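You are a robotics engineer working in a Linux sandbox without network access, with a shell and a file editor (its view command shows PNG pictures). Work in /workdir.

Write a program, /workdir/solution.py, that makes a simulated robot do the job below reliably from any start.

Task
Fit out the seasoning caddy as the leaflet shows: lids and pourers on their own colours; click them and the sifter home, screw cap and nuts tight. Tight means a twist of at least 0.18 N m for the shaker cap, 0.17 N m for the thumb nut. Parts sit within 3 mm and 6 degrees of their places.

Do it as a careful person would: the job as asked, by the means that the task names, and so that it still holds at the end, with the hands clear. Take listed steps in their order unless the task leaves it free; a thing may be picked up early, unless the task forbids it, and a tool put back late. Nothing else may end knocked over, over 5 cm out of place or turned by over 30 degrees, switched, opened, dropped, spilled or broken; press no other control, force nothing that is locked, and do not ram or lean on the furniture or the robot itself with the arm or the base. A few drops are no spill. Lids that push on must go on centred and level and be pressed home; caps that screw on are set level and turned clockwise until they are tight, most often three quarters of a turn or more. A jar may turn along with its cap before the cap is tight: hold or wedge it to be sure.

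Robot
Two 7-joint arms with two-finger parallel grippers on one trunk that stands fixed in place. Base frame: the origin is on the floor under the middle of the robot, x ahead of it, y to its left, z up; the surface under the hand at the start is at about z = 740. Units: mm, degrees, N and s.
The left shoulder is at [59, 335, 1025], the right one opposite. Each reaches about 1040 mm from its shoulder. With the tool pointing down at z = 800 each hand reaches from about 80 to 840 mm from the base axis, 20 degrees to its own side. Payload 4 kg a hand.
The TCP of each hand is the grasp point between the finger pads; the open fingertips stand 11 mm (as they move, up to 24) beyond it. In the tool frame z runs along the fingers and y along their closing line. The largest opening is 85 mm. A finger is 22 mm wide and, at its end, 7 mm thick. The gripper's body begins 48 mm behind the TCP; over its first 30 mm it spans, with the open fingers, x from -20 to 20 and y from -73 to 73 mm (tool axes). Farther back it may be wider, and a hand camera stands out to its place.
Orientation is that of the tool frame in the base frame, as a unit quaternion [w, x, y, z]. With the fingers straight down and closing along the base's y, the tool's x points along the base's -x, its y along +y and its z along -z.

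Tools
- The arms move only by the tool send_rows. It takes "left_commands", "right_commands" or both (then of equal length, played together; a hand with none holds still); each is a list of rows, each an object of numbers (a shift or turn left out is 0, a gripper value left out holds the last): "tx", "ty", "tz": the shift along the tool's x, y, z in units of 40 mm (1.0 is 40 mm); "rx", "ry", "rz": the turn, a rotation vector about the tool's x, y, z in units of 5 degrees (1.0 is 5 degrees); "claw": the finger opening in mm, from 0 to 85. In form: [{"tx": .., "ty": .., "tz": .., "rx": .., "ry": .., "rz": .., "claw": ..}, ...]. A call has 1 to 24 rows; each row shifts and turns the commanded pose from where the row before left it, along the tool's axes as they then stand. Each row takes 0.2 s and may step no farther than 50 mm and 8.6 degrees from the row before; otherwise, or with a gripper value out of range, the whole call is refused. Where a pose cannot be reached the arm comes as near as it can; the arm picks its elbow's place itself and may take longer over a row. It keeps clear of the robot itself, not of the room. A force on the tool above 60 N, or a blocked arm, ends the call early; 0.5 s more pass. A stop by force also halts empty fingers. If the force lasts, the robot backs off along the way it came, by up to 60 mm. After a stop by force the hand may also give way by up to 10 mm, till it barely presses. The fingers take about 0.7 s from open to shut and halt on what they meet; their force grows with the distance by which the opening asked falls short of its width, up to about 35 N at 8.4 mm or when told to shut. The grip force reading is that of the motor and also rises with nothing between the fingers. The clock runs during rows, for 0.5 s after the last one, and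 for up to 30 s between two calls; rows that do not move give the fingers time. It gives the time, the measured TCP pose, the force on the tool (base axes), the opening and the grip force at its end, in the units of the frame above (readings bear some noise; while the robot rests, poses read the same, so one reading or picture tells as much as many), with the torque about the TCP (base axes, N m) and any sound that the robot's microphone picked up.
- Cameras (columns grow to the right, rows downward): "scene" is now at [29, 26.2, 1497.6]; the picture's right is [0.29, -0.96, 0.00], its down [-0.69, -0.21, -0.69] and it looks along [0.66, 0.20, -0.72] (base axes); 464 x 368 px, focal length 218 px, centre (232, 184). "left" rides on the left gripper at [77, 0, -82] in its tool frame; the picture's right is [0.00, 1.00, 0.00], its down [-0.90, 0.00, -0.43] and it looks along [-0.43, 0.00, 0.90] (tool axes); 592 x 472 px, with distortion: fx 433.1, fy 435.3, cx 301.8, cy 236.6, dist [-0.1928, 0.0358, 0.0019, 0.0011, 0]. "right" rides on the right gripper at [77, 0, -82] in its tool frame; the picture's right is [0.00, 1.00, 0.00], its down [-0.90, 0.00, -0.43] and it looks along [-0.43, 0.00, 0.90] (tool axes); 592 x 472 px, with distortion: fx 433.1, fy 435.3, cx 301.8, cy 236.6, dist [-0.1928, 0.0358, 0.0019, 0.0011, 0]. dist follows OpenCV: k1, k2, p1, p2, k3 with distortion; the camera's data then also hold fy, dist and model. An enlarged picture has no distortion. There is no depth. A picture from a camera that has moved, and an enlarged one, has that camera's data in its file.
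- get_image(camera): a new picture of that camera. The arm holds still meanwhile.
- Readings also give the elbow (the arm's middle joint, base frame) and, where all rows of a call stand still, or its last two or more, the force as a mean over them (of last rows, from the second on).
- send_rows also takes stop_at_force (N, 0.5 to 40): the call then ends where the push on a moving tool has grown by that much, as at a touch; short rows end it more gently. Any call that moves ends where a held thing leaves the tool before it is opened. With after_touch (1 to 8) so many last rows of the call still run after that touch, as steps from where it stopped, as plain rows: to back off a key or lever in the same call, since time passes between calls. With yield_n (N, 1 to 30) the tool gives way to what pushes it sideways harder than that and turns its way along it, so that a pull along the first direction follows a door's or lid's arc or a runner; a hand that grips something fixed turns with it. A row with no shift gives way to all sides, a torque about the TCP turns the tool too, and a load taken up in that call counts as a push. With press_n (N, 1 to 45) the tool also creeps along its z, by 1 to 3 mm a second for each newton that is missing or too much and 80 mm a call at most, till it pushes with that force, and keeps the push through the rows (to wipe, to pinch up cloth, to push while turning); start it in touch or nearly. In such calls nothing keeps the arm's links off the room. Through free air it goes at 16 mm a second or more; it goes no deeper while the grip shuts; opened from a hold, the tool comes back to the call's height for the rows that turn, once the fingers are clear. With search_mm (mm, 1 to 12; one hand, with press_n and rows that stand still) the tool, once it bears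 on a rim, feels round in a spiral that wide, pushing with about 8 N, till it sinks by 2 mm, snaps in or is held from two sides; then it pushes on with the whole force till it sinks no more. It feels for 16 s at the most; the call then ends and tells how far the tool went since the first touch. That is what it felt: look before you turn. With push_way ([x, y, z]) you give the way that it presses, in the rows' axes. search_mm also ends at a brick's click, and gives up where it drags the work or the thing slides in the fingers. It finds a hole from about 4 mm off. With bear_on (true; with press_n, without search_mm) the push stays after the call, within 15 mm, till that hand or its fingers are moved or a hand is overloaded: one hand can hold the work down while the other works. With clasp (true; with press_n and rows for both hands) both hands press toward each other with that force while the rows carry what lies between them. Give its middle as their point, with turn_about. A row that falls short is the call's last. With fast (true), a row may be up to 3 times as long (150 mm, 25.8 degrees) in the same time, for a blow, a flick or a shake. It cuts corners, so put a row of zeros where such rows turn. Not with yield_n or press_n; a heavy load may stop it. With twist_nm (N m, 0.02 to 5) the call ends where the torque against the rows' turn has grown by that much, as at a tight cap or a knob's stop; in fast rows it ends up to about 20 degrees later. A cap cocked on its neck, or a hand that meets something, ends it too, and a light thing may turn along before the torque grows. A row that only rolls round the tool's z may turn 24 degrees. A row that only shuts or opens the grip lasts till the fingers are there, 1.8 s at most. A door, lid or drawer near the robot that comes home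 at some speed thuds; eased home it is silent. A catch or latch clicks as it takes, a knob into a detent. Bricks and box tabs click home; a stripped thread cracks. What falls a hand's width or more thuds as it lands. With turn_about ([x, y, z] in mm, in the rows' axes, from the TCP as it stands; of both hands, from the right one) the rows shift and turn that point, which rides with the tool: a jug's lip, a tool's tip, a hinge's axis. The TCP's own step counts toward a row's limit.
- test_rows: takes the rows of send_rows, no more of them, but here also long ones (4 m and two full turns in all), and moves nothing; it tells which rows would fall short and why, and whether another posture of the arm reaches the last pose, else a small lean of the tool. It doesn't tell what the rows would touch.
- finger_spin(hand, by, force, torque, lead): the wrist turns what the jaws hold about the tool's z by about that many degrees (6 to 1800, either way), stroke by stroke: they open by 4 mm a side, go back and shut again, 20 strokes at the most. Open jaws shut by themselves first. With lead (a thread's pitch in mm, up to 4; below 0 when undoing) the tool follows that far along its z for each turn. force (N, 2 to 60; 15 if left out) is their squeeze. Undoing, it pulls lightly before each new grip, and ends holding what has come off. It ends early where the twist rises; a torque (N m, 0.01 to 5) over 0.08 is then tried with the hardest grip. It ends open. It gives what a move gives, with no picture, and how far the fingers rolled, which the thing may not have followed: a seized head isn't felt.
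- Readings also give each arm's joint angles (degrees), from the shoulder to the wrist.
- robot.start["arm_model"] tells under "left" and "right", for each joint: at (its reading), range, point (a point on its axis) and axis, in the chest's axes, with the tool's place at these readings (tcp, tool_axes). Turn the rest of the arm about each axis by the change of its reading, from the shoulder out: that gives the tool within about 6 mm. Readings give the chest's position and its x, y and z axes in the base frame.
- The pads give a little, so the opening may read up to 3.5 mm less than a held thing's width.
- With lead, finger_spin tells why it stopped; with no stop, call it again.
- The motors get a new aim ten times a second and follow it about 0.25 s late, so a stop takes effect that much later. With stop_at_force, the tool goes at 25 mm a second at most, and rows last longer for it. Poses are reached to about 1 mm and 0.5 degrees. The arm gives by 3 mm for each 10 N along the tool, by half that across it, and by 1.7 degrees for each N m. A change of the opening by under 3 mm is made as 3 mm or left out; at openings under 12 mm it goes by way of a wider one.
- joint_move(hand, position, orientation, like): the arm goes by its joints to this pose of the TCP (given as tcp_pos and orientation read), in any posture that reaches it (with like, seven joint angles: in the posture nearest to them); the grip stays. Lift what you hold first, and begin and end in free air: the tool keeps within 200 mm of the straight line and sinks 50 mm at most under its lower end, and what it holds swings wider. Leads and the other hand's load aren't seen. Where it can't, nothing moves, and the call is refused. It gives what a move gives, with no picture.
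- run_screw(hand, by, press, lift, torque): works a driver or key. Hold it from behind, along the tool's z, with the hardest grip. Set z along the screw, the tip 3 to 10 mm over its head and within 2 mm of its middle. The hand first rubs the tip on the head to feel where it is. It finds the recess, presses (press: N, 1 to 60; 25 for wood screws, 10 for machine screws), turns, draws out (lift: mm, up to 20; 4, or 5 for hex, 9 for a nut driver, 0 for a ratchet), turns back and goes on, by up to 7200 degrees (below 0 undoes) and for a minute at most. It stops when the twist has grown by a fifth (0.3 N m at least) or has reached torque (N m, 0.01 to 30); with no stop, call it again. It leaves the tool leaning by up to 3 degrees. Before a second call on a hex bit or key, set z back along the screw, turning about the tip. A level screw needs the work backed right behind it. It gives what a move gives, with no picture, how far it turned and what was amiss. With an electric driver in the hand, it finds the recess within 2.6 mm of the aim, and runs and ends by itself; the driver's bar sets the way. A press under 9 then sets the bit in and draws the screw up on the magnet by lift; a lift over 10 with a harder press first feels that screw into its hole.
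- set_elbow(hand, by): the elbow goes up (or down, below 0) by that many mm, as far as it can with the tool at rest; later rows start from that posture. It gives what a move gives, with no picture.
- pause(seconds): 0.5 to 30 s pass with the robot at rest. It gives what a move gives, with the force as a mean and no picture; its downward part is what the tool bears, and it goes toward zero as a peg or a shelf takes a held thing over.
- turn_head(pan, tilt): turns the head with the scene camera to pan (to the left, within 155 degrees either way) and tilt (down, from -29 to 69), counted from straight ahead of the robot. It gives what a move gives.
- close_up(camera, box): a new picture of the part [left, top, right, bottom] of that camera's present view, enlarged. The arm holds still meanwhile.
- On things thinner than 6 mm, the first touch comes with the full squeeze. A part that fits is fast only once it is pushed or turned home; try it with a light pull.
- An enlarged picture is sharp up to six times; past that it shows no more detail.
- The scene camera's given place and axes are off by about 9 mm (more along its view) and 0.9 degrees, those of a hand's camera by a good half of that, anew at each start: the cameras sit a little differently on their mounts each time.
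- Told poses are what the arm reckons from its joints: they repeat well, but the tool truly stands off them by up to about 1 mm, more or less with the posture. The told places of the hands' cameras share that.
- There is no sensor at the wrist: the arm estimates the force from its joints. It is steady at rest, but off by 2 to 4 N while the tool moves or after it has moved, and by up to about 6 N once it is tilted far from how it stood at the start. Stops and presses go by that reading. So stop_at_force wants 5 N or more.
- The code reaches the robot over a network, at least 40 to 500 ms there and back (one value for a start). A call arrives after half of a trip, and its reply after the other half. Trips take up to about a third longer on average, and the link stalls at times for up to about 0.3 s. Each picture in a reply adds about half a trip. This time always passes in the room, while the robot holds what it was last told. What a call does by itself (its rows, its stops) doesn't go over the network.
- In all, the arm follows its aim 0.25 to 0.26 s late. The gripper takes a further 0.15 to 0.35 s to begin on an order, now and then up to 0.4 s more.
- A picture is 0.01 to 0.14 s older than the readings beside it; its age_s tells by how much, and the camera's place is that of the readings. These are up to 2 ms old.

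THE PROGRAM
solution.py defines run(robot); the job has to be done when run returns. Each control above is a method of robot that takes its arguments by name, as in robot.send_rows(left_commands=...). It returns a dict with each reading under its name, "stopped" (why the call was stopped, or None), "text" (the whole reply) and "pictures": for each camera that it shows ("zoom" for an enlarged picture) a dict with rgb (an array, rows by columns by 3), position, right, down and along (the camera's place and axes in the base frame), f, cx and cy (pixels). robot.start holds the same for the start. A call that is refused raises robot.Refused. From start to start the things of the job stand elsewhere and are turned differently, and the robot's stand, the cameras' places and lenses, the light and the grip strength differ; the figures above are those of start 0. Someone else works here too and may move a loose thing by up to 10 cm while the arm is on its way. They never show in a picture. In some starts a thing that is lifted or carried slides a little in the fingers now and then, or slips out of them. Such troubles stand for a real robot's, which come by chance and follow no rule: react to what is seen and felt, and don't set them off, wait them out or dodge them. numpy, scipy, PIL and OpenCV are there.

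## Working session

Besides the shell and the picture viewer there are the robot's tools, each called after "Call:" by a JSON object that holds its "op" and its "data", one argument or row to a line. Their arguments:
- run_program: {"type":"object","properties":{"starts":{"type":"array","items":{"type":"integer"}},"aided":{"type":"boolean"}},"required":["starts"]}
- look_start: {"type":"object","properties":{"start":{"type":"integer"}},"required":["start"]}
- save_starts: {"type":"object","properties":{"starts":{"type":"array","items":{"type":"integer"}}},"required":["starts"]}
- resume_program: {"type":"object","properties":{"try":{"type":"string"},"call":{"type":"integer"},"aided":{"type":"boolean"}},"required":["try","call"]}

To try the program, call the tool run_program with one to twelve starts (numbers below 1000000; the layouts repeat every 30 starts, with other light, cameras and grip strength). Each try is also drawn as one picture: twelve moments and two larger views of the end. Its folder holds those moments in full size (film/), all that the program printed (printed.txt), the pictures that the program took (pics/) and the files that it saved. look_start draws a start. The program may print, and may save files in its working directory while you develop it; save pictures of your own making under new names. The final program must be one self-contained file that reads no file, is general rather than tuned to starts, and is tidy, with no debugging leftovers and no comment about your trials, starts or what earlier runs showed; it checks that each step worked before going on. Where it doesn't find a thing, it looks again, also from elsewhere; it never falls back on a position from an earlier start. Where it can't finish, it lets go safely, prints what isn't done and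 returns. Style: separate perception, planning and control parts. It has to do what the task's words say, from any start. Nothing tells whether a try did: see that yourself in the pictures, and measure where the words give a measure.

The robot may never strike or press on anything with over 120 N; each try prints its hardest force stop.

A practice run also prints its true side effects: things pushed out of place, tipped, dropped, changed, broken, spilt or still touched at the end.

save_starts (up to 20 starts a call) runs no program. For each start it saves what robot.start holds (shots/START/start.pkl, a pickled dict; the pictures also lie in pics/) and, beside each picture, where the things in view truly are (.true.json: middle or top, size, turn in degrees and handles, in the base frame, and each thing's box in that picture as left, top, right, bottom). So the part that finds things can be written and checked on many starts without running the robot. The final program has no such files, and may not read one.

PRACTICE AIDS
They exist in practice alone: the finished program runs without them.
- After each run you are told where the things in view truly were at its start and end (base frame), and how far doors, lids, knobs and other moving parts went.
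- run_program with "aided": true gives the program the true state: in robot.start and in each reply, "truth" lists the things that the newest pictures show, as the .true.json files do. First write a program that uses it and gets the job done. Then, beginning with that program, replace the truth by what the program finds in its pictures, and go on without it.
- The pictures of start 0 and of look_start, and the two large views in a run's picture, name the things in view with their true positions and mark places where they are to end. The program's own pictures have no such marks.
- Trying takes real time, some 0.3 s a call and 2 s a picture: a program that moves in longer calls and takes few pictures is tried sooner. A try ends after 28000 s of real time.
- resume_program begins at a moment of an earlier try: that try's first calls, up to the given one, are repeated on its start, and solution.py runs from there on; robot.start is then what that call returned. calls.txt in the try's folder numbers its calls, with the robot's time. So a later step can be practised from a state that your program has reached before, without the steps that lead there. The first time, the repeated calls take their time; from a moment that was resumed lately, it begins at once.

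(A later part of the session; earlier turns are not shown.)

Call:
{"op": "run_program", "data": {
  "starts": [104,131,215,318,142,177,236,289,360,413],
  "aided": false
}}

```text
start 104: the program ran to its end; ended at 1994 s after 1043 calls; force stops 0; side effects: none; picture: runs/046_start104/film.png
truly, at the start (base frame, mm): caddy tray middle [566.0, 204.0, 764.0], turned -106.0 degrees; long divider middle [625.0, 426.0, 767.0], turned 3.0 degrees; short divider middle [622.0, 468.0, 767.0], turned 3.0 degrees; short divider middle [620.0, 510.0, 767.0], turned 3.0 degrees; salt pot middle [675.0, -227.0, 772.0], turned -111.0 degrees; sugar pot middle [680.0, -30.0, 772.0], turned -90.0 degrees; pepper pot middle [713.0, -134.0, 772.0], turned -100.0 degrees; soy cruet middle [830.0, -133.0, 785.0], turned -87.0 degrees; vinegar cruet middle [772.0, -12.0, 785.0], turned -69.0 degrees; chilli shaker middle [786.0, -254.0, 780.0], turned -91.0 degrees; carrying handle middle [777.0, 245.0, 801.0], turned -93.0 degrees; pot lid middle [578.0, -130.0, 753.0], turned -101.0 degrees; pot lid middle [571.0, -259.0, 753.0], turned -102.0 degrees; pot lid middle [604.0, -29.0, 753.0], turned -83.0 degrees; pourer middle [453.0, -33.0, 755.0], turned -123.0 degrees; pourer middle [464.0, -128.0, 755.0], turned -59.0 degrees
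truly, at the end (base frame, mm): caddy tray middle [578.0, 208.0, 764.0], turned -107.0 degrees; long divider middle [579.0, 208.0, 767.0], turned -107.0 degrees; short divider middle [590.0, 243.0, 767.0], turned -17.0 degrees; short divider middle [569.0, 173.0, 767.0], turned -17.0 degrees; salt pot middle [565.0, 287.0, 778.0], turned -88.0 degrees; sugar pot middle [545.0, 218.0, 778.0], turned -93.0 degrees; pepper pot middle [524.0, 148.0, 778.0], turned -105.0 degrees; soy cruet middle [636.0, 268.0, 791.0], turned -54.0 degrees; vinegar cruet middle [615.0, 199.0, 791.0], turned -46.0 degrees; chilli shaker middle [593.0, 128.0, 786.0], turned -54.0 degrees; carrying handle middle [580.0, 207.0, 835.0], turned -107.0 degrees; pot lid middle [565.0, 287.0, 817.0], turned -60.0 degrees; pot lid middle [545.0, 218.0, 818.0], turned -63.0 degrees; pot lid middle [524.0, 148.0, 818.0], turned -63.0 degrees; pourer middle [636.0, 268.0, 843.0], turned -84.0 degrees; pourer middle [615.0, 199.0, 843.0], turned -30.0 degrees
Setback with the cap: the left hand was stopped in row 11 (left hand): the held thing left the tool.
The caddy is fitted out.

start 131: the program ran to its end; ended at 1559 s after 814 calls; force stops 0; side effects: none; picture: runs/046_start131/film.png
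truly, at the start (base frame, mm): caddy tray middle [598.0, 215.0, 764.0], turned -101.0 degrees; long divider middle [631.0, 448.0, 767.0], turned 8.0 degrees; short divider middle [624.0, 489.0, 767.0], turned 8.0 degrees; short divider middle [618.0, 531.0, 767.0], turned 8.0 degrees; salt pot middle [679.0, -249.0, 772.0], turned -87.0 degrees; sugar pot middle [676.0, -31.0, 772.0], turned -80.0 degrees; pepper pot middle [668.0, -118.0, 772.0], turned -91.0 degrees; soy cruet middle [792.0, -114.0, 785.0], turned -99.0 degrees; vinegar cruet middle [755.0, -37.0, 785.0], turned -83.0 degrees; chilli shaker middle [770.0, -237.0, 780.0], turned -121.0 degrees; carrying handle middle [750.0, 249.0, 801.0], turned -88.0 degrees; pot lid middle [591.0, -133.0, 753.0], turned -88.0 degrees; pot lid middle [599.0, -227.0, 753.0], turned -99.0 degrees; pot lid middle [585.0, -32.0, 753.0], turned -74.0 degrees; pourer middle [489.0, -33.0, 755.0], turned -73.0 degrees; pourer middle [472.0, -131.0, 755.0], turned -64.0 degrees
truly, at the end (base frame, mm): caddy tray middle [611.0, 219.0, 764.0], turned -99.0 degrees; long divider middle [612.0, 218.0, 767.0], turned -99.0 degrees; short divider middle [618.0, 254.0, 767.0], turned -9.0 degrees; short divider middle [606.0, 183.0, 767.0], turned -9.0 degrees; salt pot middle [588.0, 294.0, 778.0], turned -65.0 degrees; sugar pot middle [577.0, 224.0, 778.0], turned -79.0 degrees; pepper pot middle [566.0, 153.0, 778.0], turned -79.0 degrees; soy cruet middle [660.0, 284.0, 791.0], turned -88.0 degrees; vinegar cruet middle [649.0, 213.0, 791.0], turned -72.0 degrees; chilli shaker middle [638.0, 142.0, 786.0], turned -149.0 degrees; carrying handle middle [611.0, 219.0, 835.0], turned -99.0 degrees; pot lid middle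 [588.0, 294.0, 818.0], turned -49.0 degrees; pot lid middle [577.0, 224.0, 818.0], turned -69.0 degrees; pot lid middle [566.0, 153.0, 818.0], turned -54.0 degrees; pourer middle [660.0, 284.0, 843.0], turned -32.0 degrees; pourer middle [649.0, 213.0, 843.0], turned -32.0 degrees
The caddy is fitted out.

start 215: the program ran to its end; ended at 1922 s after 910 calls; force stops 0; side effects: none; picture: runs/046_start215/film.png
truly, at the start (base frame, mm): caddy tray middle [601.0, 219.0, 764.0], turned -97.0 degrees; long divider middle [587.0, 448.0, 767.0], turned -14.0 degrees; short divider middle [597.0, 489.0, 767.0], turned -14.0 degrees; short divider middle [607.0, 530.0, 767.0], turned -14.0 degrees; salt pot middle [671.0, -252.0, 772.0], turned -78.0 degrees; sugar pot middle [669.0, -8.0, 772.0], turned -101.0 degrees; pepper pot middle [678.0, -125.0, 772.0], turned -117.0 degrees; soy cruet middle [771.0, -177.0, 785.0], turned -62.0 degrees; vinegar cruet middle [806.0, 17.0, 785.0], turned -55.0 degrees; chilli shaker middle [899.0, -192.0, 780.0], turned -96.0 degrees; carrying handle middle [763.0, 247.0, 801.0], turned -94.0 degrees; pot lid middle [588.0, -116.0, 753.0], turned -97.0 degrees; pot lid middle [579.0, -256.0, 753.0], turned -97.0 degrees; pot lid middle [578.0, -37.0, 753.0], turned -90.0 degrees; pourer middle [498.0, -22.0, 755.0], turned -93.0 degrees; pourer middle [508.0, -82.0, 755.0], turned -115.0 degrees
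truly, at the end (base frame, mm): caddy tray middle [588.0, 224.0, 764.0], turned -100.0 degrees; long divider middle [589.0, 224.0, 767.0], turned -100.0 degrees; short divider middle [595.0, 260.0, 767.0], turned -10.0 degrees; short divider middle [583.0, 189.0, 767.0], turned -10.0 degrees; salt pot middle [565.0, 301.0, 778.0], turned -58.0 degrees; sugar pot middle [553.0, 229.0, 778.0], turned -111.0 degrees; pepper pot middle [541.0, 159.0, 778.0], turned -106.0 degrees; soy cruet middle [637.0, 289.0, 791.0], turned -41.0 degrees; vinegar cruet middle [625.0, 217.0, 791.0], turned -74.0 degrees; chilli shaker middle [614.0, 147.0, 786.0], turned -122.0 degrees; carrying handle middle [589.0, 224.0, 835.0], turned -100.0 degrees; pot lid middle [565.0, 301.0, 817.0], turned -57.0 degrees; pot lid middle [553.0, 229.0, 818.0], turned -57.0 degrees; pot lid middle [541.0, 159.0, 817.0], turned -69.0 degrees; pourer middle [637.0, 289.0, 843.0], turned -64.0 degrees; pourer middle [625.0, 217.0, 843.0], turned -84.0 degrees
Setback with the short divider: it did not go into its slot.
The caddy is fitted out.

start 318: the program ran to its end; ended at 853 s after 507 calls; force stops 0; side effects: shaker on the floor; picture: runs/046_start318/film.png
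truly, at the start (base frame, mm): caddy tray middle [566.0, 185.0, 764.0], turned -90.0 degrees; long divider middle [634.0, 425.0, 767.0], turned 13.0 degrees; short divider middle [625.0, 466.0, 767.0], turned 13.0 degrees; short divider middle [616.0, 507.0, 767.0], turned 13.0 degrees; salt pot middle [688.0, -249.0, 772.0], turned -80.0 degrees; sugar pot middle [708.0, -30.0, 772.0], turned -83.0 degrees; pepper pot middle [709.0, -133.0, 772.0], turned -100.0 degrees; soy cruet middle [792.0, -124.0, 785.0], turned -107.0 degrees; vinegar cruet middle [788.0, 8.0, 785.0], turned -96.0 degrees; chilli shaker middle [817.0, -229.0, 780.0], turned -70.0 degrees; carrying handle middle [712.0, 190.0, 801.0], turned -89.0 degrees; pot lid middle [620.0, -112.0, 753.0], turned -96.0 degrees; pot lid middle [586.0, -206.0, 753.0], turned -83.0 degrees; pot lid middle [624.0, -29.0, 753.0], turned -87.0 degrees; pourer middle [459.0, -35.0, 755.0], turned -108.0 degrees; pourer middle [537.0, -15.0, 755.0], turned -116.0 degrees
truly, at the end (base frame, mm): caddy tray middle [572.0, 180.0, 764.0], turned -89.0 degrees; long divider middle [573.0, 180.0, 767.0], turned -89.0 degrees; short divider middle [573.0, 216.0, 767.0], turned 0.0 degrees; short divider middle [574.0, 144.0, 767.0], turned 0.0 degrees; salt pot middle [688.0, -249.0, 772.0], turned -80.0 degrees; sugar pot middle [687.0, -9.0, 772.0], turned -167.0 degrees; pepper pot middle [672.0, -117.0, 772.0], turned -65.0 degrees; soy cruet middle [607.0, 253.0, 791.0], turned -75.0 degrees; vinegar cruet middle [610.0, 181.0, 791.0], turned -75.0 degrees; carrying handle middle [712.0, 190.0, 801.0], turned -89.0 degrees; pot lid middle [617.0, -112.0, 753.0], turned -97.0 degrees; pot lid middle [586.0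, -206.0, 753.0], turned -83.0 degrees; pot lid middle [624.0, -29.0, 753.0], turned -87.0 degrees; pourer middle [459.0, -35.0, 755.0], turned -108.0 degrees; pourer middle [537.0, -15.0, 755.0], turned -116.0 degrees; sifter middle [492.0, -123.0, 746.0], turned -78.0 degrees
Setback with the shaker: the shaker has left the fingers.
Setback with the shaker: the shaker was not found.
Setback with the shaker: the shaker was not found.
Setback with the shaker: the shaker was not found.
Setback with the shaker: the shaker was not found.
Stopped: the shaker could not be fitted. Not done: shaker, black pourer, green pourer, sifter, cap, blue pot, pink pot, yellow pot, blue lid, pink lid, yellow lid, handle, thumb nut, thumb nut.

start 142: the program ran to its end; ended at 1654 s after 819 calls; force stops 0; side effects: none; picture: runs/046_start142/film.png
truly, at the start (base frame, mm): caddy tray middle [580.0, 198.0, 764.0], turned -108.0 degrees; long divider middle [569.0, 444.0, 767.0], turned -7.0 degrees; short divider middle [574.0, 486.0, 767.0], turned -7.0 degrees; short divider middle [579.0, 527.0, 767.0], turned -7.0 degrees; salt pot middle [699.0, -234.0, 772.0], turned -76.0 degrees; sugar pot middle [666.0, -40.0, 772.0], turned -91.0 degrees; pepper pot middle [663.0, -129.0, 772.0], turned -95.0 degrees; soy cruet middle [845.0, -120.0, 785.0], turned -103.0 degrees; vinegar cruet middle [761.0, -41.0, 785.0], turned -110.0 degrees; chilli shaker middle [864.0, -203.0, 780.0], turned -106.0 degrees; carrying handle middle [757.0, 238.0, 801.0], turned -91.0 degrees; pot lid middle [586.0, -137.0, 753.0], turned -86.0 degrees; pot lid middle [594.0, -222.0, 753.0], turned -104.0 degrees; pot lid middle [592.0, -38.0, 753.0], turned -92.0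 degrees; pourer middle [467.0, -58.0, 755.0], turned -69.0 degrees; pourer middle [519.0, -71.0, 755.0], turned -112.0 degrees
truly, at the end (base frame, mm): caddy tray middle [577.0, 203.0, 764.0], turned -108.0 degrees; long divider middle [578.0, 202.0, 767.0], turned -108.0 degrees; short divider middle [589.0, 237.0, 767.0], turned -18.0 degrees; short divider middle [566.0, 168.0, 767.0], turned -18.0 degrees; salt pot middle [565.0, 281.0, 778.0], turned -64.0 degrees; sugar pot middle [543.0, 213.0, 778.0], turned -109.0 degrees; pepper pot middle [521.0, 145.0, 778.0], turned -102.0 degrees; soy cruet middle [635.0, 259.0, 791.0], turned -41.0 degrees; vinegar cruet middle [612.0, 191.0, 791.0], turned -88.0 degrees; chilli shaker middle [590.0, 121.0, 786.0], turned -67.0 degrees; carrying handle middle [578.0, 202.0, 835.0], turned -108.0 degrees; pot lid middle [565.0, 281.0, 818.0], turned -46.0 degrees; pot lid middle [543.0, 213.0, 818.0], turned -75.0 degrees; pot lid middle [521.0, 145.0, 818.0], turned -72.0 degrees; pourer middle [635.0, 259.0, 843.0], turned -30.0 degrees; pourer middle [612.0, 191.0, 843.0], turned -83.0 degrees
The caddy is fitted out.

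start 177: the program ran to its end; ended at 1836 s after 937 calls; force stops 0; side effects: none; picture: runs/046_start177/film.png
truly, at the start (base frame, mm): caddy tray middle [599.0, 218.0, 764.0], turned -92.0 degrees; long divider middle [665.0, 434.0, 767.0], turned 2.0 degrees; short divider middle [663.0, 476.0, 767.0], turned 2.0 degrees; short divider middle [662.0, 518.0, 767.0], turned 2.0 degrees; salt pot middle [693.0, -220.0, 772.0], turned -78.0 degrees; sugar pot middle [670.0, -24.0, 772.0], turned -109.0 degrees; pepper pot middle [678.0, -136.0, 772.0], turned -95.0 degrees; soy cruet middle [783.0, -146.0, 785.0], turned -114.0 degrees; vinegar cruet middle [756.0, 7.0, 785.0], turned -83.0 degrees; chilli shaker middle [873.0, -157.0, 780.0], turned -110.0 degrees; carrying handle middle [776.0, 219.0, 801.0], turned -87.0 degrees; pot lid middle [591.0, -134.0, 753.0], turned -88.0 degrees; pot lid middle [572.0, -258.0, 753.0], turned -102.0 degrees; pot lid middle [590.0, -28.0, 753.0], turned -91.0 degrees; pourer middle [455.0, -24.0, 755.0], turned -92.0 degrees; pourer middle [499.0, -121.0, 755.0], turned -117.0 degrees
truly, at the end (base frame, mm): caddy tray middle [606.0, 216.0, 764.0], turned -92.0 degrees; long divider middle [607.0, 216.0, 767.0], turned -92.0 degrees; short divider middle [609.0, 252.0, 767.0], turned -2.0 degrees; short divider middle [607.0, 180.0, 767.0], turned -2.0 degrees; salt pot middle [573.0, 290.0, 778.0], turned -46.0 degrees; sugar pot middle [571.0, 217.0, 778.0], turned -100.0 degrees; pepper pot middle [570.0, 145.0, 778.0], turned -76.0 degrees; soy cruet middle [646.0, 289.0, 791.0], turned -91.0 degrees; vinegar cruet middle [644.0, 215.0, 791.0], turned -95.0 degrees; chilli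 shaker middle [642.0, 143.0, 786.0], turned -164.0 degrees; carrying handle middle [608.0, 216.0, 835.0], turned -92.0 degrees; pot lid middle [573.0, 290.0, 818.0], turned -49.0 degrees; pot lid middle [571.0, 217.0, 818.0], turned -62.0 degrees; pot lid middle [569.0, 144.0, 818.0], turned -81.0 degrees; pourer middle [646.0, 289.0, 843.0], turned -52.0 degrees; pourer middle [644.0, 215.0, 843.0], turned -87.0 degrees
Setback with the thumb nut: the left hand was stopped in row 17 (left hand): the held thing left the tool.
The caddy is fitted out.

start 236: the program ran to its end; ended at 1762 s after 870 calls; force stops 0; side effects: none; picture: runs/046_start236/film.png
truly, at the start (base frame, mm): caddy tray middle [578.0, 221.0, 764.0], turned -88.0 degrees; long divider middle [696.0, 449.0, 767.0], turned -3.0 degrees; short divider middle [698.0, 491.0, 767.0], turned -3.0 degrees; short divider middle [700.0, 533.0, 767.0], turned -3.0 degrees; salt pot middle [663.0, -196.0, 772.0], turned -90.0 degrees; sugar pot middle [674.0, -22.0, 772.0], turned -86.0 degrees; pepper pot middle [665.0, -107.0, 772.0], turned -91.0 degrees; soy cruet middle [789.0, -118.0, 785.0], turned -108.0 degrees; vinegar cruet middle [779.0, -38.0, 785.0], turned -80.0 degrees; chilli shaker middle [889.0, -150.0, 780.0], turned -126.0 degrees; carrying handle middle [770.0, 185.0, 801.0], turned -78.0 degrees; pot lid middle [587.0, -113.0, 753.0], turned -93.0 degrees; pot lid middle [575.0, -189.0, 753.0], turned -87.0 degrees; pot lid middle [578.0, -25.0, 753.0], turned -84.0 degrees; pourer middle [487.0, 8.0, 755.0], turned -67.0 degrees; pourer middle [492.0, -86.0, 755.0], turned -73.0 degrees
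truly, at the end (base frame, mm): caddy tray middle [573.0, 226.0, 764.0], turned -86.0 degrees; long divider middle [574.0, 226.0, 767.0], turned -86.0 degrees; short divider middle [572.0, 262.0, 767.0], turned 4.0 degrees; short divider middle [577.0, 190.0, 767.0], turned 4.0 degrees; salt pot middle [533.0, 295.0, 778.0], turned -76.0 degrees; sugar pot middle [538.0, 222.0, 778.0], turned -71.0 degrees; pepper pot middle [542.0, 152.0, 778.0], turned -87.0 degrees; soy cruet middle [606.0, 301.0, 791.0], turned -84.0 degrees; vinegar cruet middle [611.0, 229.0, 791.0], turned -56.0 degrees; chilli shaker middle [615.0, 157.0, 786.0], turned -158.0 degrees; carrying handle middle [575.0, 227.0, 835.0], turned -86.0 degrees; pot lid middle [534.0, 295.0, 818.0], turned -53.0 degrees; pot lid middle [539.0, 223.0, 818.0], turned -56.0 degrees; pot lid middle [543.0, 152.0, 818.0], turned -74.0 degrees; pourer middle [606.0, 301.0, 843.0], turned -36.0 degrees; pourer middle [611.0, 229.0, 843.0], turned -42.0 degrees
The caddy is fitted out.

start 289: the program ran to its end; ended at 1428 s after 826 calls; force stops 0; side effects: none; picture: runs/046_start289/film.png
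truly, at the start (base frame, mm): caddy tray middle [566.0, 208.0, 764.0], turned -98.0 degrees; long divider middle [644.0, 443.0, 767.0], turned 0.0 degrees; short divider middle [644.0, 485.0, 767.0], turned 0.0 degrees; short divider middle [645.0, 527.0, 767.0], turned 0.0 degrees; salt pot middle [675.0, -208.0, 772.0], turned -112.0 degrees; sugar pot middle [673.0, -12.0, 772.0], turned -91.0 degrees; pepper pot middle [687.0, -116.0, 772.0], turned -85.0 degrees; soy cruet middle [764.0, -137.0, 785.0], turned -82.0 degrees; vinegar cruet middle [788.0, -49.0, 785.0], turned -109.0 degrees; chilli shaker middle [769.0, -220.0, 780.0], turned -109.0 degrees; carrying handle middle [765.0, 206.0, 801.0], turned -83.0 degrees; pot lid middle [580.0, -132.0, 753.0], turned -99.0 degrees; pot lid middle [587.0, -256.0, 753.0], turned -76.0 degrees; pot lid middle [588.0, -27.0, 753.0], turned -68.0 degrees; pourer middle [502.0, -45.0, 755.0], turned -75.0 degrees; pourer middle [463.0, -122.0, 755.0], turned -110.0 degrees
truly, at the end (base frame, mm): caddy tray middle [577.0, 211.0, 764.0], turned -97.0 degrees; long divider middle [578.0, 211.0, 767.0], turned -97.0 degrees; short divider middle [583.0, 247.0, 767.0], turned -7.0 degrees; short divider middle [574.0, 176.0, 767.0], turned -7.0 degrees; salt pot middle [551.0, 287.0, 778.0], turned -119.0 degrees; sugar pot middle [541.0, 216.0, 778.0], turned -98.0 degrees; pepper pot middle [532.0, 144.0, 778.0], turned -82.0 degrees; soy cruet middle [625.0, 279.0, 791.0], turned -19.0 degrees; vinegar cruet middle [614.0, 207.0, 791.0], turned -86.0 degrees; chilli shaker middle [604.0, 134.0, 786.0], turned -134.0 degrees; carrying handle middle [579.0, 212.0, 835.0], turned -97.0 degrees; pot lid middle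 [551.0, 287.0, 817.0], turned -59.0 degrees; pot lid middle [541.0, 216.0, 818.0], turned -47.0 degrees; pot lid middle [532.0, 144.0, 817.0], turned -59.0 degrees; pourer middle [625.0, 279.0, 843.0], turned -34.0 degrees; pourer middle [614.0, 207.0, 843.0], turned -79.0 degrees
The caddy is fitted out.

start 360: the program ran to its end; ended at 1590 s after 867 calls; force stops 0; side effects: none; picture: runs/046_start360/film.png
truly, at the start (base frame, mm): caddy tray middle [569.0, 213.0, 764.0], turned -77.0 degrees; long divider middle [667.0, 448.0, 767.0], turned -10.0 degrees; short divider middle [674.0, 489.0, 767.0], turned -10.0 degrees; short divider middle [681.0, 530.0, 767.0], turned -10.0 degrees; salt pot middle [760.0, -166.0, 772.0], turned -76.0 degrees; sugar pot middle [672.0, -22.0, 772.0], turned -107.0 degrees; pepper pot middle [667.0, -162.0, 772.0], turned -92.0 degrees; soy cruet middle [894.0, -70.0, 785.0], turned -65.0 degrees; vinegar cruet middle [792.0, -46.0, 785.0], turned -69.0 degrees; chilli shaker middle [855.0, -211.0, 780.0], turned -56.0 degrees; carrying handle middle [770.0, 208.0, 801.0], turned -92.0 degrees; pot lid middle [589.0, -120.0, 753.0], turned -82.0 degrees; pot lid middle [609.0, -255.0, 753.0], turned -69.0 degrees; pot lid middle [590.0, -25.0, 753.0], turned -85.0 degrees; pourer middle [529.0, -40.0, 755.0], turned -84.0 degrees; pourer middle [455.0, -93.0, 755.0], turned -104.0 degrees
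truly, at the end (base frame, mm): caddy tray middle [563.0, 223.0, 764.0], turned -76.0 degrees; long divider middle [564.0, 223.0, 767.0], turned -76.0 degrees; short divider middle [555.0, 258.0, 767.0], turned 14.0 degrees; short divider middle [573.0, 188.0, 767.0], turned 14.0 degrees; salt pot middle [510.0, 283.0, 778.0], turned -42.0 degrees; sugar pot middle [529.0, 213.0, 778.0], turned -83.0 degrees; pepper pot middle [546.0, 143.0, 778.0], turned -68.0 degrees; soy cruet middle [581.0, 301.0, 791.0], turned -21.0 degrees; vinegar cruet middle [600.0, 232.0, 791.0], turned -44.0 degrees; chilli shaker middle [617.0, 161.0, 786.0], turned -78.0 degrees; carrying handle middle [565.0, 223.0, 835.0], turned -76.0 degrees; pot lid middle [510.0, 283.0, 817.0], turned -42.0 degrees; pot lid middle [529.0, 213.0, 818.0], turned -29.0 degrees; pot lid middle [546.0, 143.0, 817.0], turned -74.0 degrees; pourer middle [581.0, 301.0, 843.0], turned -82.0 degrees; pourer middle [600.0, 232.0, 843.0], turned -73.0 degrees
The caddy is fitted out.

start 413: the program ran to its end; ended at 1864 s after 987 calls; force stops 0; side effects: none; picture: runs/046_start413/film.png
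truly, at the start (base frame, mm): caddy tray middle [605.0, 215.0, 764.0], turned -92.0 degrees; long divider middle [601.0, 447.0, 767.0], turned 15.0 degrees; short divider middle [591.0, 487.0, 767.0], turned 15.0 degrees; short divider middle [580.0, 528.0, 767.0], turned 15.0 degrees; salt pot middle [675.0, -212.0, 772.0], turned -87.0 degrees; sugar pot middle [688.0, -46.0, 772.0], turned -94.0 degrees; pepper pot middle [714.0, -123.0, 772.0], turned -97.0 degrees; soy cruet middle [797.0, -116.0, 785.0], turned -111.0 degrees; vinegar cruet middle [785.0, -17.0, 785.0], turned -63.0 degrees; chilli shaker middle [792.0, -244.0, 780.0], turned -101.0 degrees; carrying handle middle [737.0, 208.0, 801.0], turned -94.0 degrees; pot lid middle [580.0, -135.0, 753.0], turned -81.0 degrees; pot lid middle [574.0, -225.0, 753.0], turned -91.0 degrees; pot lid middle [577.0, -35.0, 753.0], turned -101.0 degrees; pourer middle [488.0, -42.0, 755.0], turned -107.0 degrees; pourer middle [485.0, -113.0, 755.0], turned -109.0 degrees
truly, at the end (base frame, mm): caddy tray middle [614.0, 213.0, 764.0], turned -92.0 degrees; long divider middle [614.0, 213.0, 767.0], turned -92.0 degrees; short divider middle [616.0, 249.0, 767.0], turned -2.0 degrees; short divider middle [613.0, 177.0, 767.0], turned -2.0 degrees; salt pot middle [580.0, 286.0, 778.0], turned -89.0 degrees; sugar pot middle [579.0, 213.0, 778.0], turned -86.0 degrees; pepper pot middle [575.0, 142.0, 778.0], turned -79.0 degrees; soy cruet middle [653.0, 283.0, 791.0], turned -113.0 degrees; vinegar cruet middle [651.0, 212.0, 791.0], turned -31.0 degrees; chilli shaker middle [647.0, 139.0, 786.0], turned -141.0 degrees; carrying handle middle [614.0, 213.0, 835.0], turned -92.0 degrees; pot lid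 middle [580.0, 286.0, 818.0], turned -41.0 degrees; pot lid middle [579.0, 213.0, 818.0], turned -61.0 degrees; pot lid middle [575.0, 142.0, 818.0], turned -92.0 degrees; pourer middle [653.0, 283.0, 843.0], turned -65.0 degrees; pourer middle [651.0, 212.0, 843.0], turned -78.0 degrees
Setback with the black pourer: the black pourer did not go down.
Setback with the black pourer: the black pourer did not go down.
Setback with the green pourer: the green pourer did not go down.
Setback with the green pourer: the green pourer did not go down.
The caddy is fitted out.
```

```bash
cd /workdir && ls runs/046_start104 && python3 dev/ends.py runs/046_start104 runs/046_start131 runs/046_start215 runs/046_start142 runs/046_start177 runs/046_start236 runs/046_start289 runs/046_start360 runs/046_start413; cat dev/ends.py; cat dev/seq.py
```

```text
calls.txt
film
film.png
pics
printed.txt
solution.py
import sys,glob,cv2,numpy as np
ims=[]
for r in sys.argv[1:]:
    f=sorted(glob.glob(f'/workdir/runs/{r}/pics/*_left.png'),key=lambda f:int(f.split('/')[-1].split('_')[0]))[-1]
    im=cv2.imread(f)[60:400,80:520]; im=cv2.resize(im,None,fx=1.4,fy=1.4,interpolation=cv2.INTER_CUBIC); cv2.putText(im,r,(4,22),0,0.7,(0,0,255),2); ims.append(im)
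while len(ims)%2: ims.append(ims[0]*0)
cv2.imwrite('/workdir/tmp/a.png',np.vstack([np.hstack(ims[i:i+2]) for i in range(0,len(ims),2)]))
import sys,glob,cv2,numpy as np
r,a,b=sys.argv[1],int(sys.argv[2]),int(sys.argv[3]); crop=len(sys.argv)>4 and sys.argv[4]=='crop'
num=lambda f:int(f.split('/')[-1].split('_')[0])
fs=[f for f in sorted(glob.glob(f'/workdir/runs/{r}/pics/*.png'),key=num) if a<=num(f)<=b and 'scene' not in f]
ims=[]
for f in fs:
    im=cv2.imread(f)
    im=im[200:420,190:410] if crop else cv2.resize(im,(296,236),interpolation=cv2.INTER_AREA)
    im=im.copy(); cv2.putText(im,f.split('/')[-1][:-4],(4,16),0,0.5,(0,0,255),1); ims.append(im)
c=6 if crop else 5
while len(ims)%c: ims.append(ims[0]*0)
cv2.imwrite('/workdir/tmp/a.png',np.vstack([np.hstack(ims[i:i+c]) for i in range(0,len(ims),c)]))Traceback (most recent call last):
  File "/workdir/dev/ends.py", line 4, in <module>
    f=sorted(glob.glob(f'/workdir/runs/{r}/pics/*_left.png'),key=lambda f:int(f.split('/')[-1].split('_')[0]))[-1]
      ~~~~~~~~~~~~~~~~~~~~~~~~~~~~~~~~~~~~~~~~~~~~~~~~~~~~~~~~~~~~~~~~~~~~~~~~~~~~~~~~~~~~~~~~~~~~~~~~~~~~~~~~^^^^
IndexError: list index out of range
```

View /workdir/tmp/a.png

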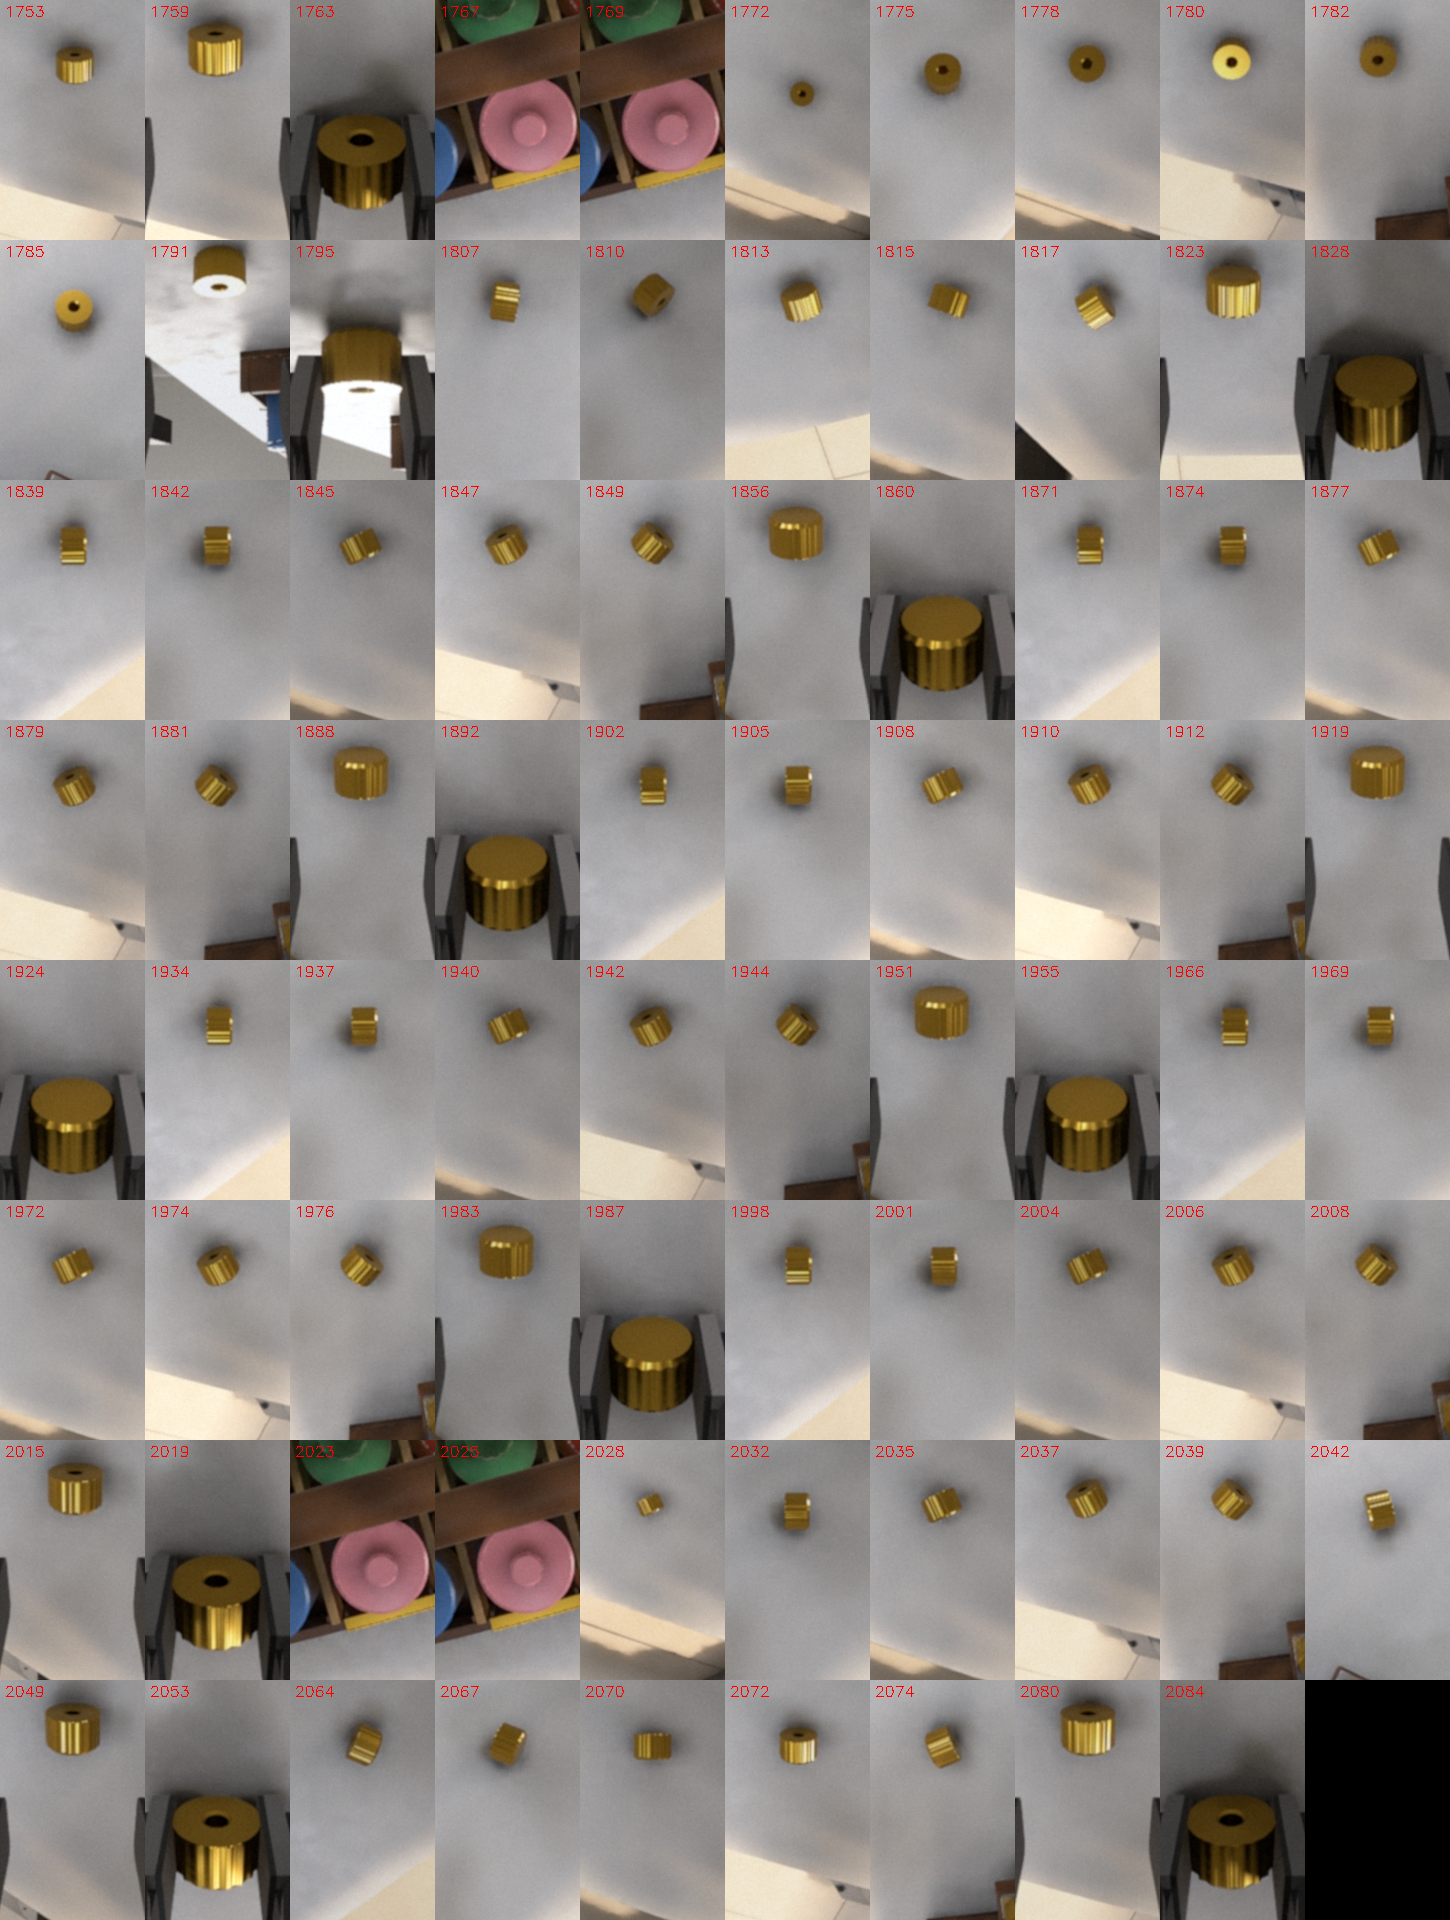

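View /workdir/runs/046_start318/film.png

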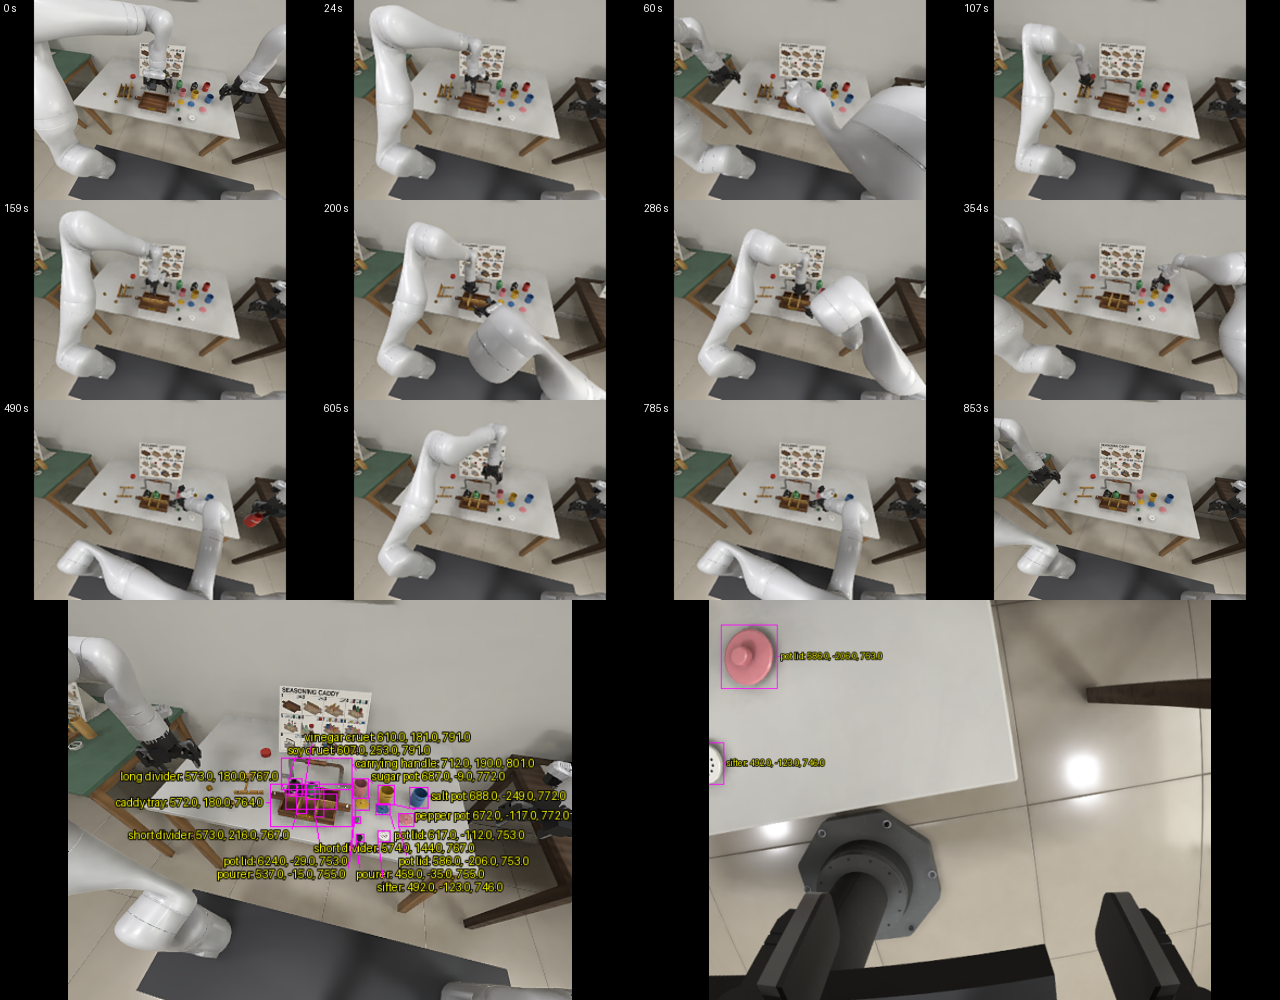

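```bash
cd /workdir && python3 dev/ends.py 046_start104 046_start131 046_start215 046_start142 046_start177 046_start236 046_start289 046_start360 046_start413 && cp tmp/a.png tmp/ends46.png; grep -n "" runs/046_start318/calls.txt | sed -n 255,345p | cut -c1-220
```

```text
255:255 484.4 s send_rows
256:256 485.9 s send_rows
257:257 486.0 s get_image
258:258 489.6 s send_rows
259:259 490.4 s send_rows
260:260 490.4 s get_image
261:261 491.3 s send_rows
262:262 493.3 s send_rows
263:263 493.3 s get_image
264:264 498.1 s send_rows
265:265 500.8 s send_rows
266:266 502.4 s send_rows
267:267 505.7 s send_rows
268:268 505.7 s get_image
269:269 509.2 s send_rows
270:270 510.7 s send_rows
271:271 511.6 s send_rows
272:272 514.2 s send_rows
273:273 514.2 s get_image
274:274 516.2 s send_rows
275:275 516.2 s get_image
276:276 518.9 s send_rows
277:277 519.7 s send_rows
278:278 520.4 s send_rows
279:279 523.1 s send_rows
280:280 523.2 s get_image
281:281 525.2 s send_rows
282:282 525.2 s get_image
283:283 528.7 s send_rows
284:284 529.5 s send_rows
285:285 530.5 s send_rows
286:286 532.0 s send_rows
287:287 532.0 s get_image
288:288 534.3 s send_rows
289:289 534.3 s get_image
290:290 536.2 s send_rows
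291:291 537.7 s send_rows
292:292 538.6 s send_rows
293:293 540.5 s send_rows
294:294 540.6 s get_image
295:295 542.2 s send_rows
296:296 542.3 s get_image
297:297 545.3 s send_rows
298:298 546.0 s send_rows
299:299 546.8 s send_rows
300:300 549.0 s send_rows
301:301 549.0 s get_image
302:302 551.3 s send_rows
303:303 552.1 s send_rows
304:304 552.9 s send_rows
305:305 554.4 s send_rows
306:306 554.5 s get_image
307:307 556.1 s send_rows
308:308 556.9 s send_rows
309:309 560.1 s send_rows
310:310 561.6 s send_rows
311:311 561.6 s get_image
312:312 562.6 s send_rows
313:313 565.0 s send_rows
314:314 565.9 s send_rows
315:315 569.4 s send_rows
316:316 569.4 s get_image
317:317 573.0 s send_rows
318:318 574.5 s send_rows
319:319 579.5 s send_rows
320:320 580.3 s send_rows
321:321 580.3 s get_image
322:322 581.2 s send_rows
323:323 586.1 s send_rows
324:324 590.4 s send_rows
325:325 591.1 s send_rows
326:326 600.2 s joint_move
327:327 603.4 s send_rows
328:328 604.1 s send_rows
329:329 604.2 s get_image
330:330 605.0 s send_rows
331:331 606.6 s send_rows
332:332 606.6 s get_image
333:333 610.3 s send_rows
334:334 611.2 s send_rows
335:335 611.2 s get_image
336:336 612.1 s send_rows
337:337 614.8 s send_rows
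338:338 614.8 s get_image
339:339 619.8 s send_rows
340:340 623.3 s send_rows
341:341 624.1 s send_rows
342:342 627.4 s send_rows
343:343 627.4 s get_image
344:344 630.9 s send_rows
345:345 632.4 s send_rows
```

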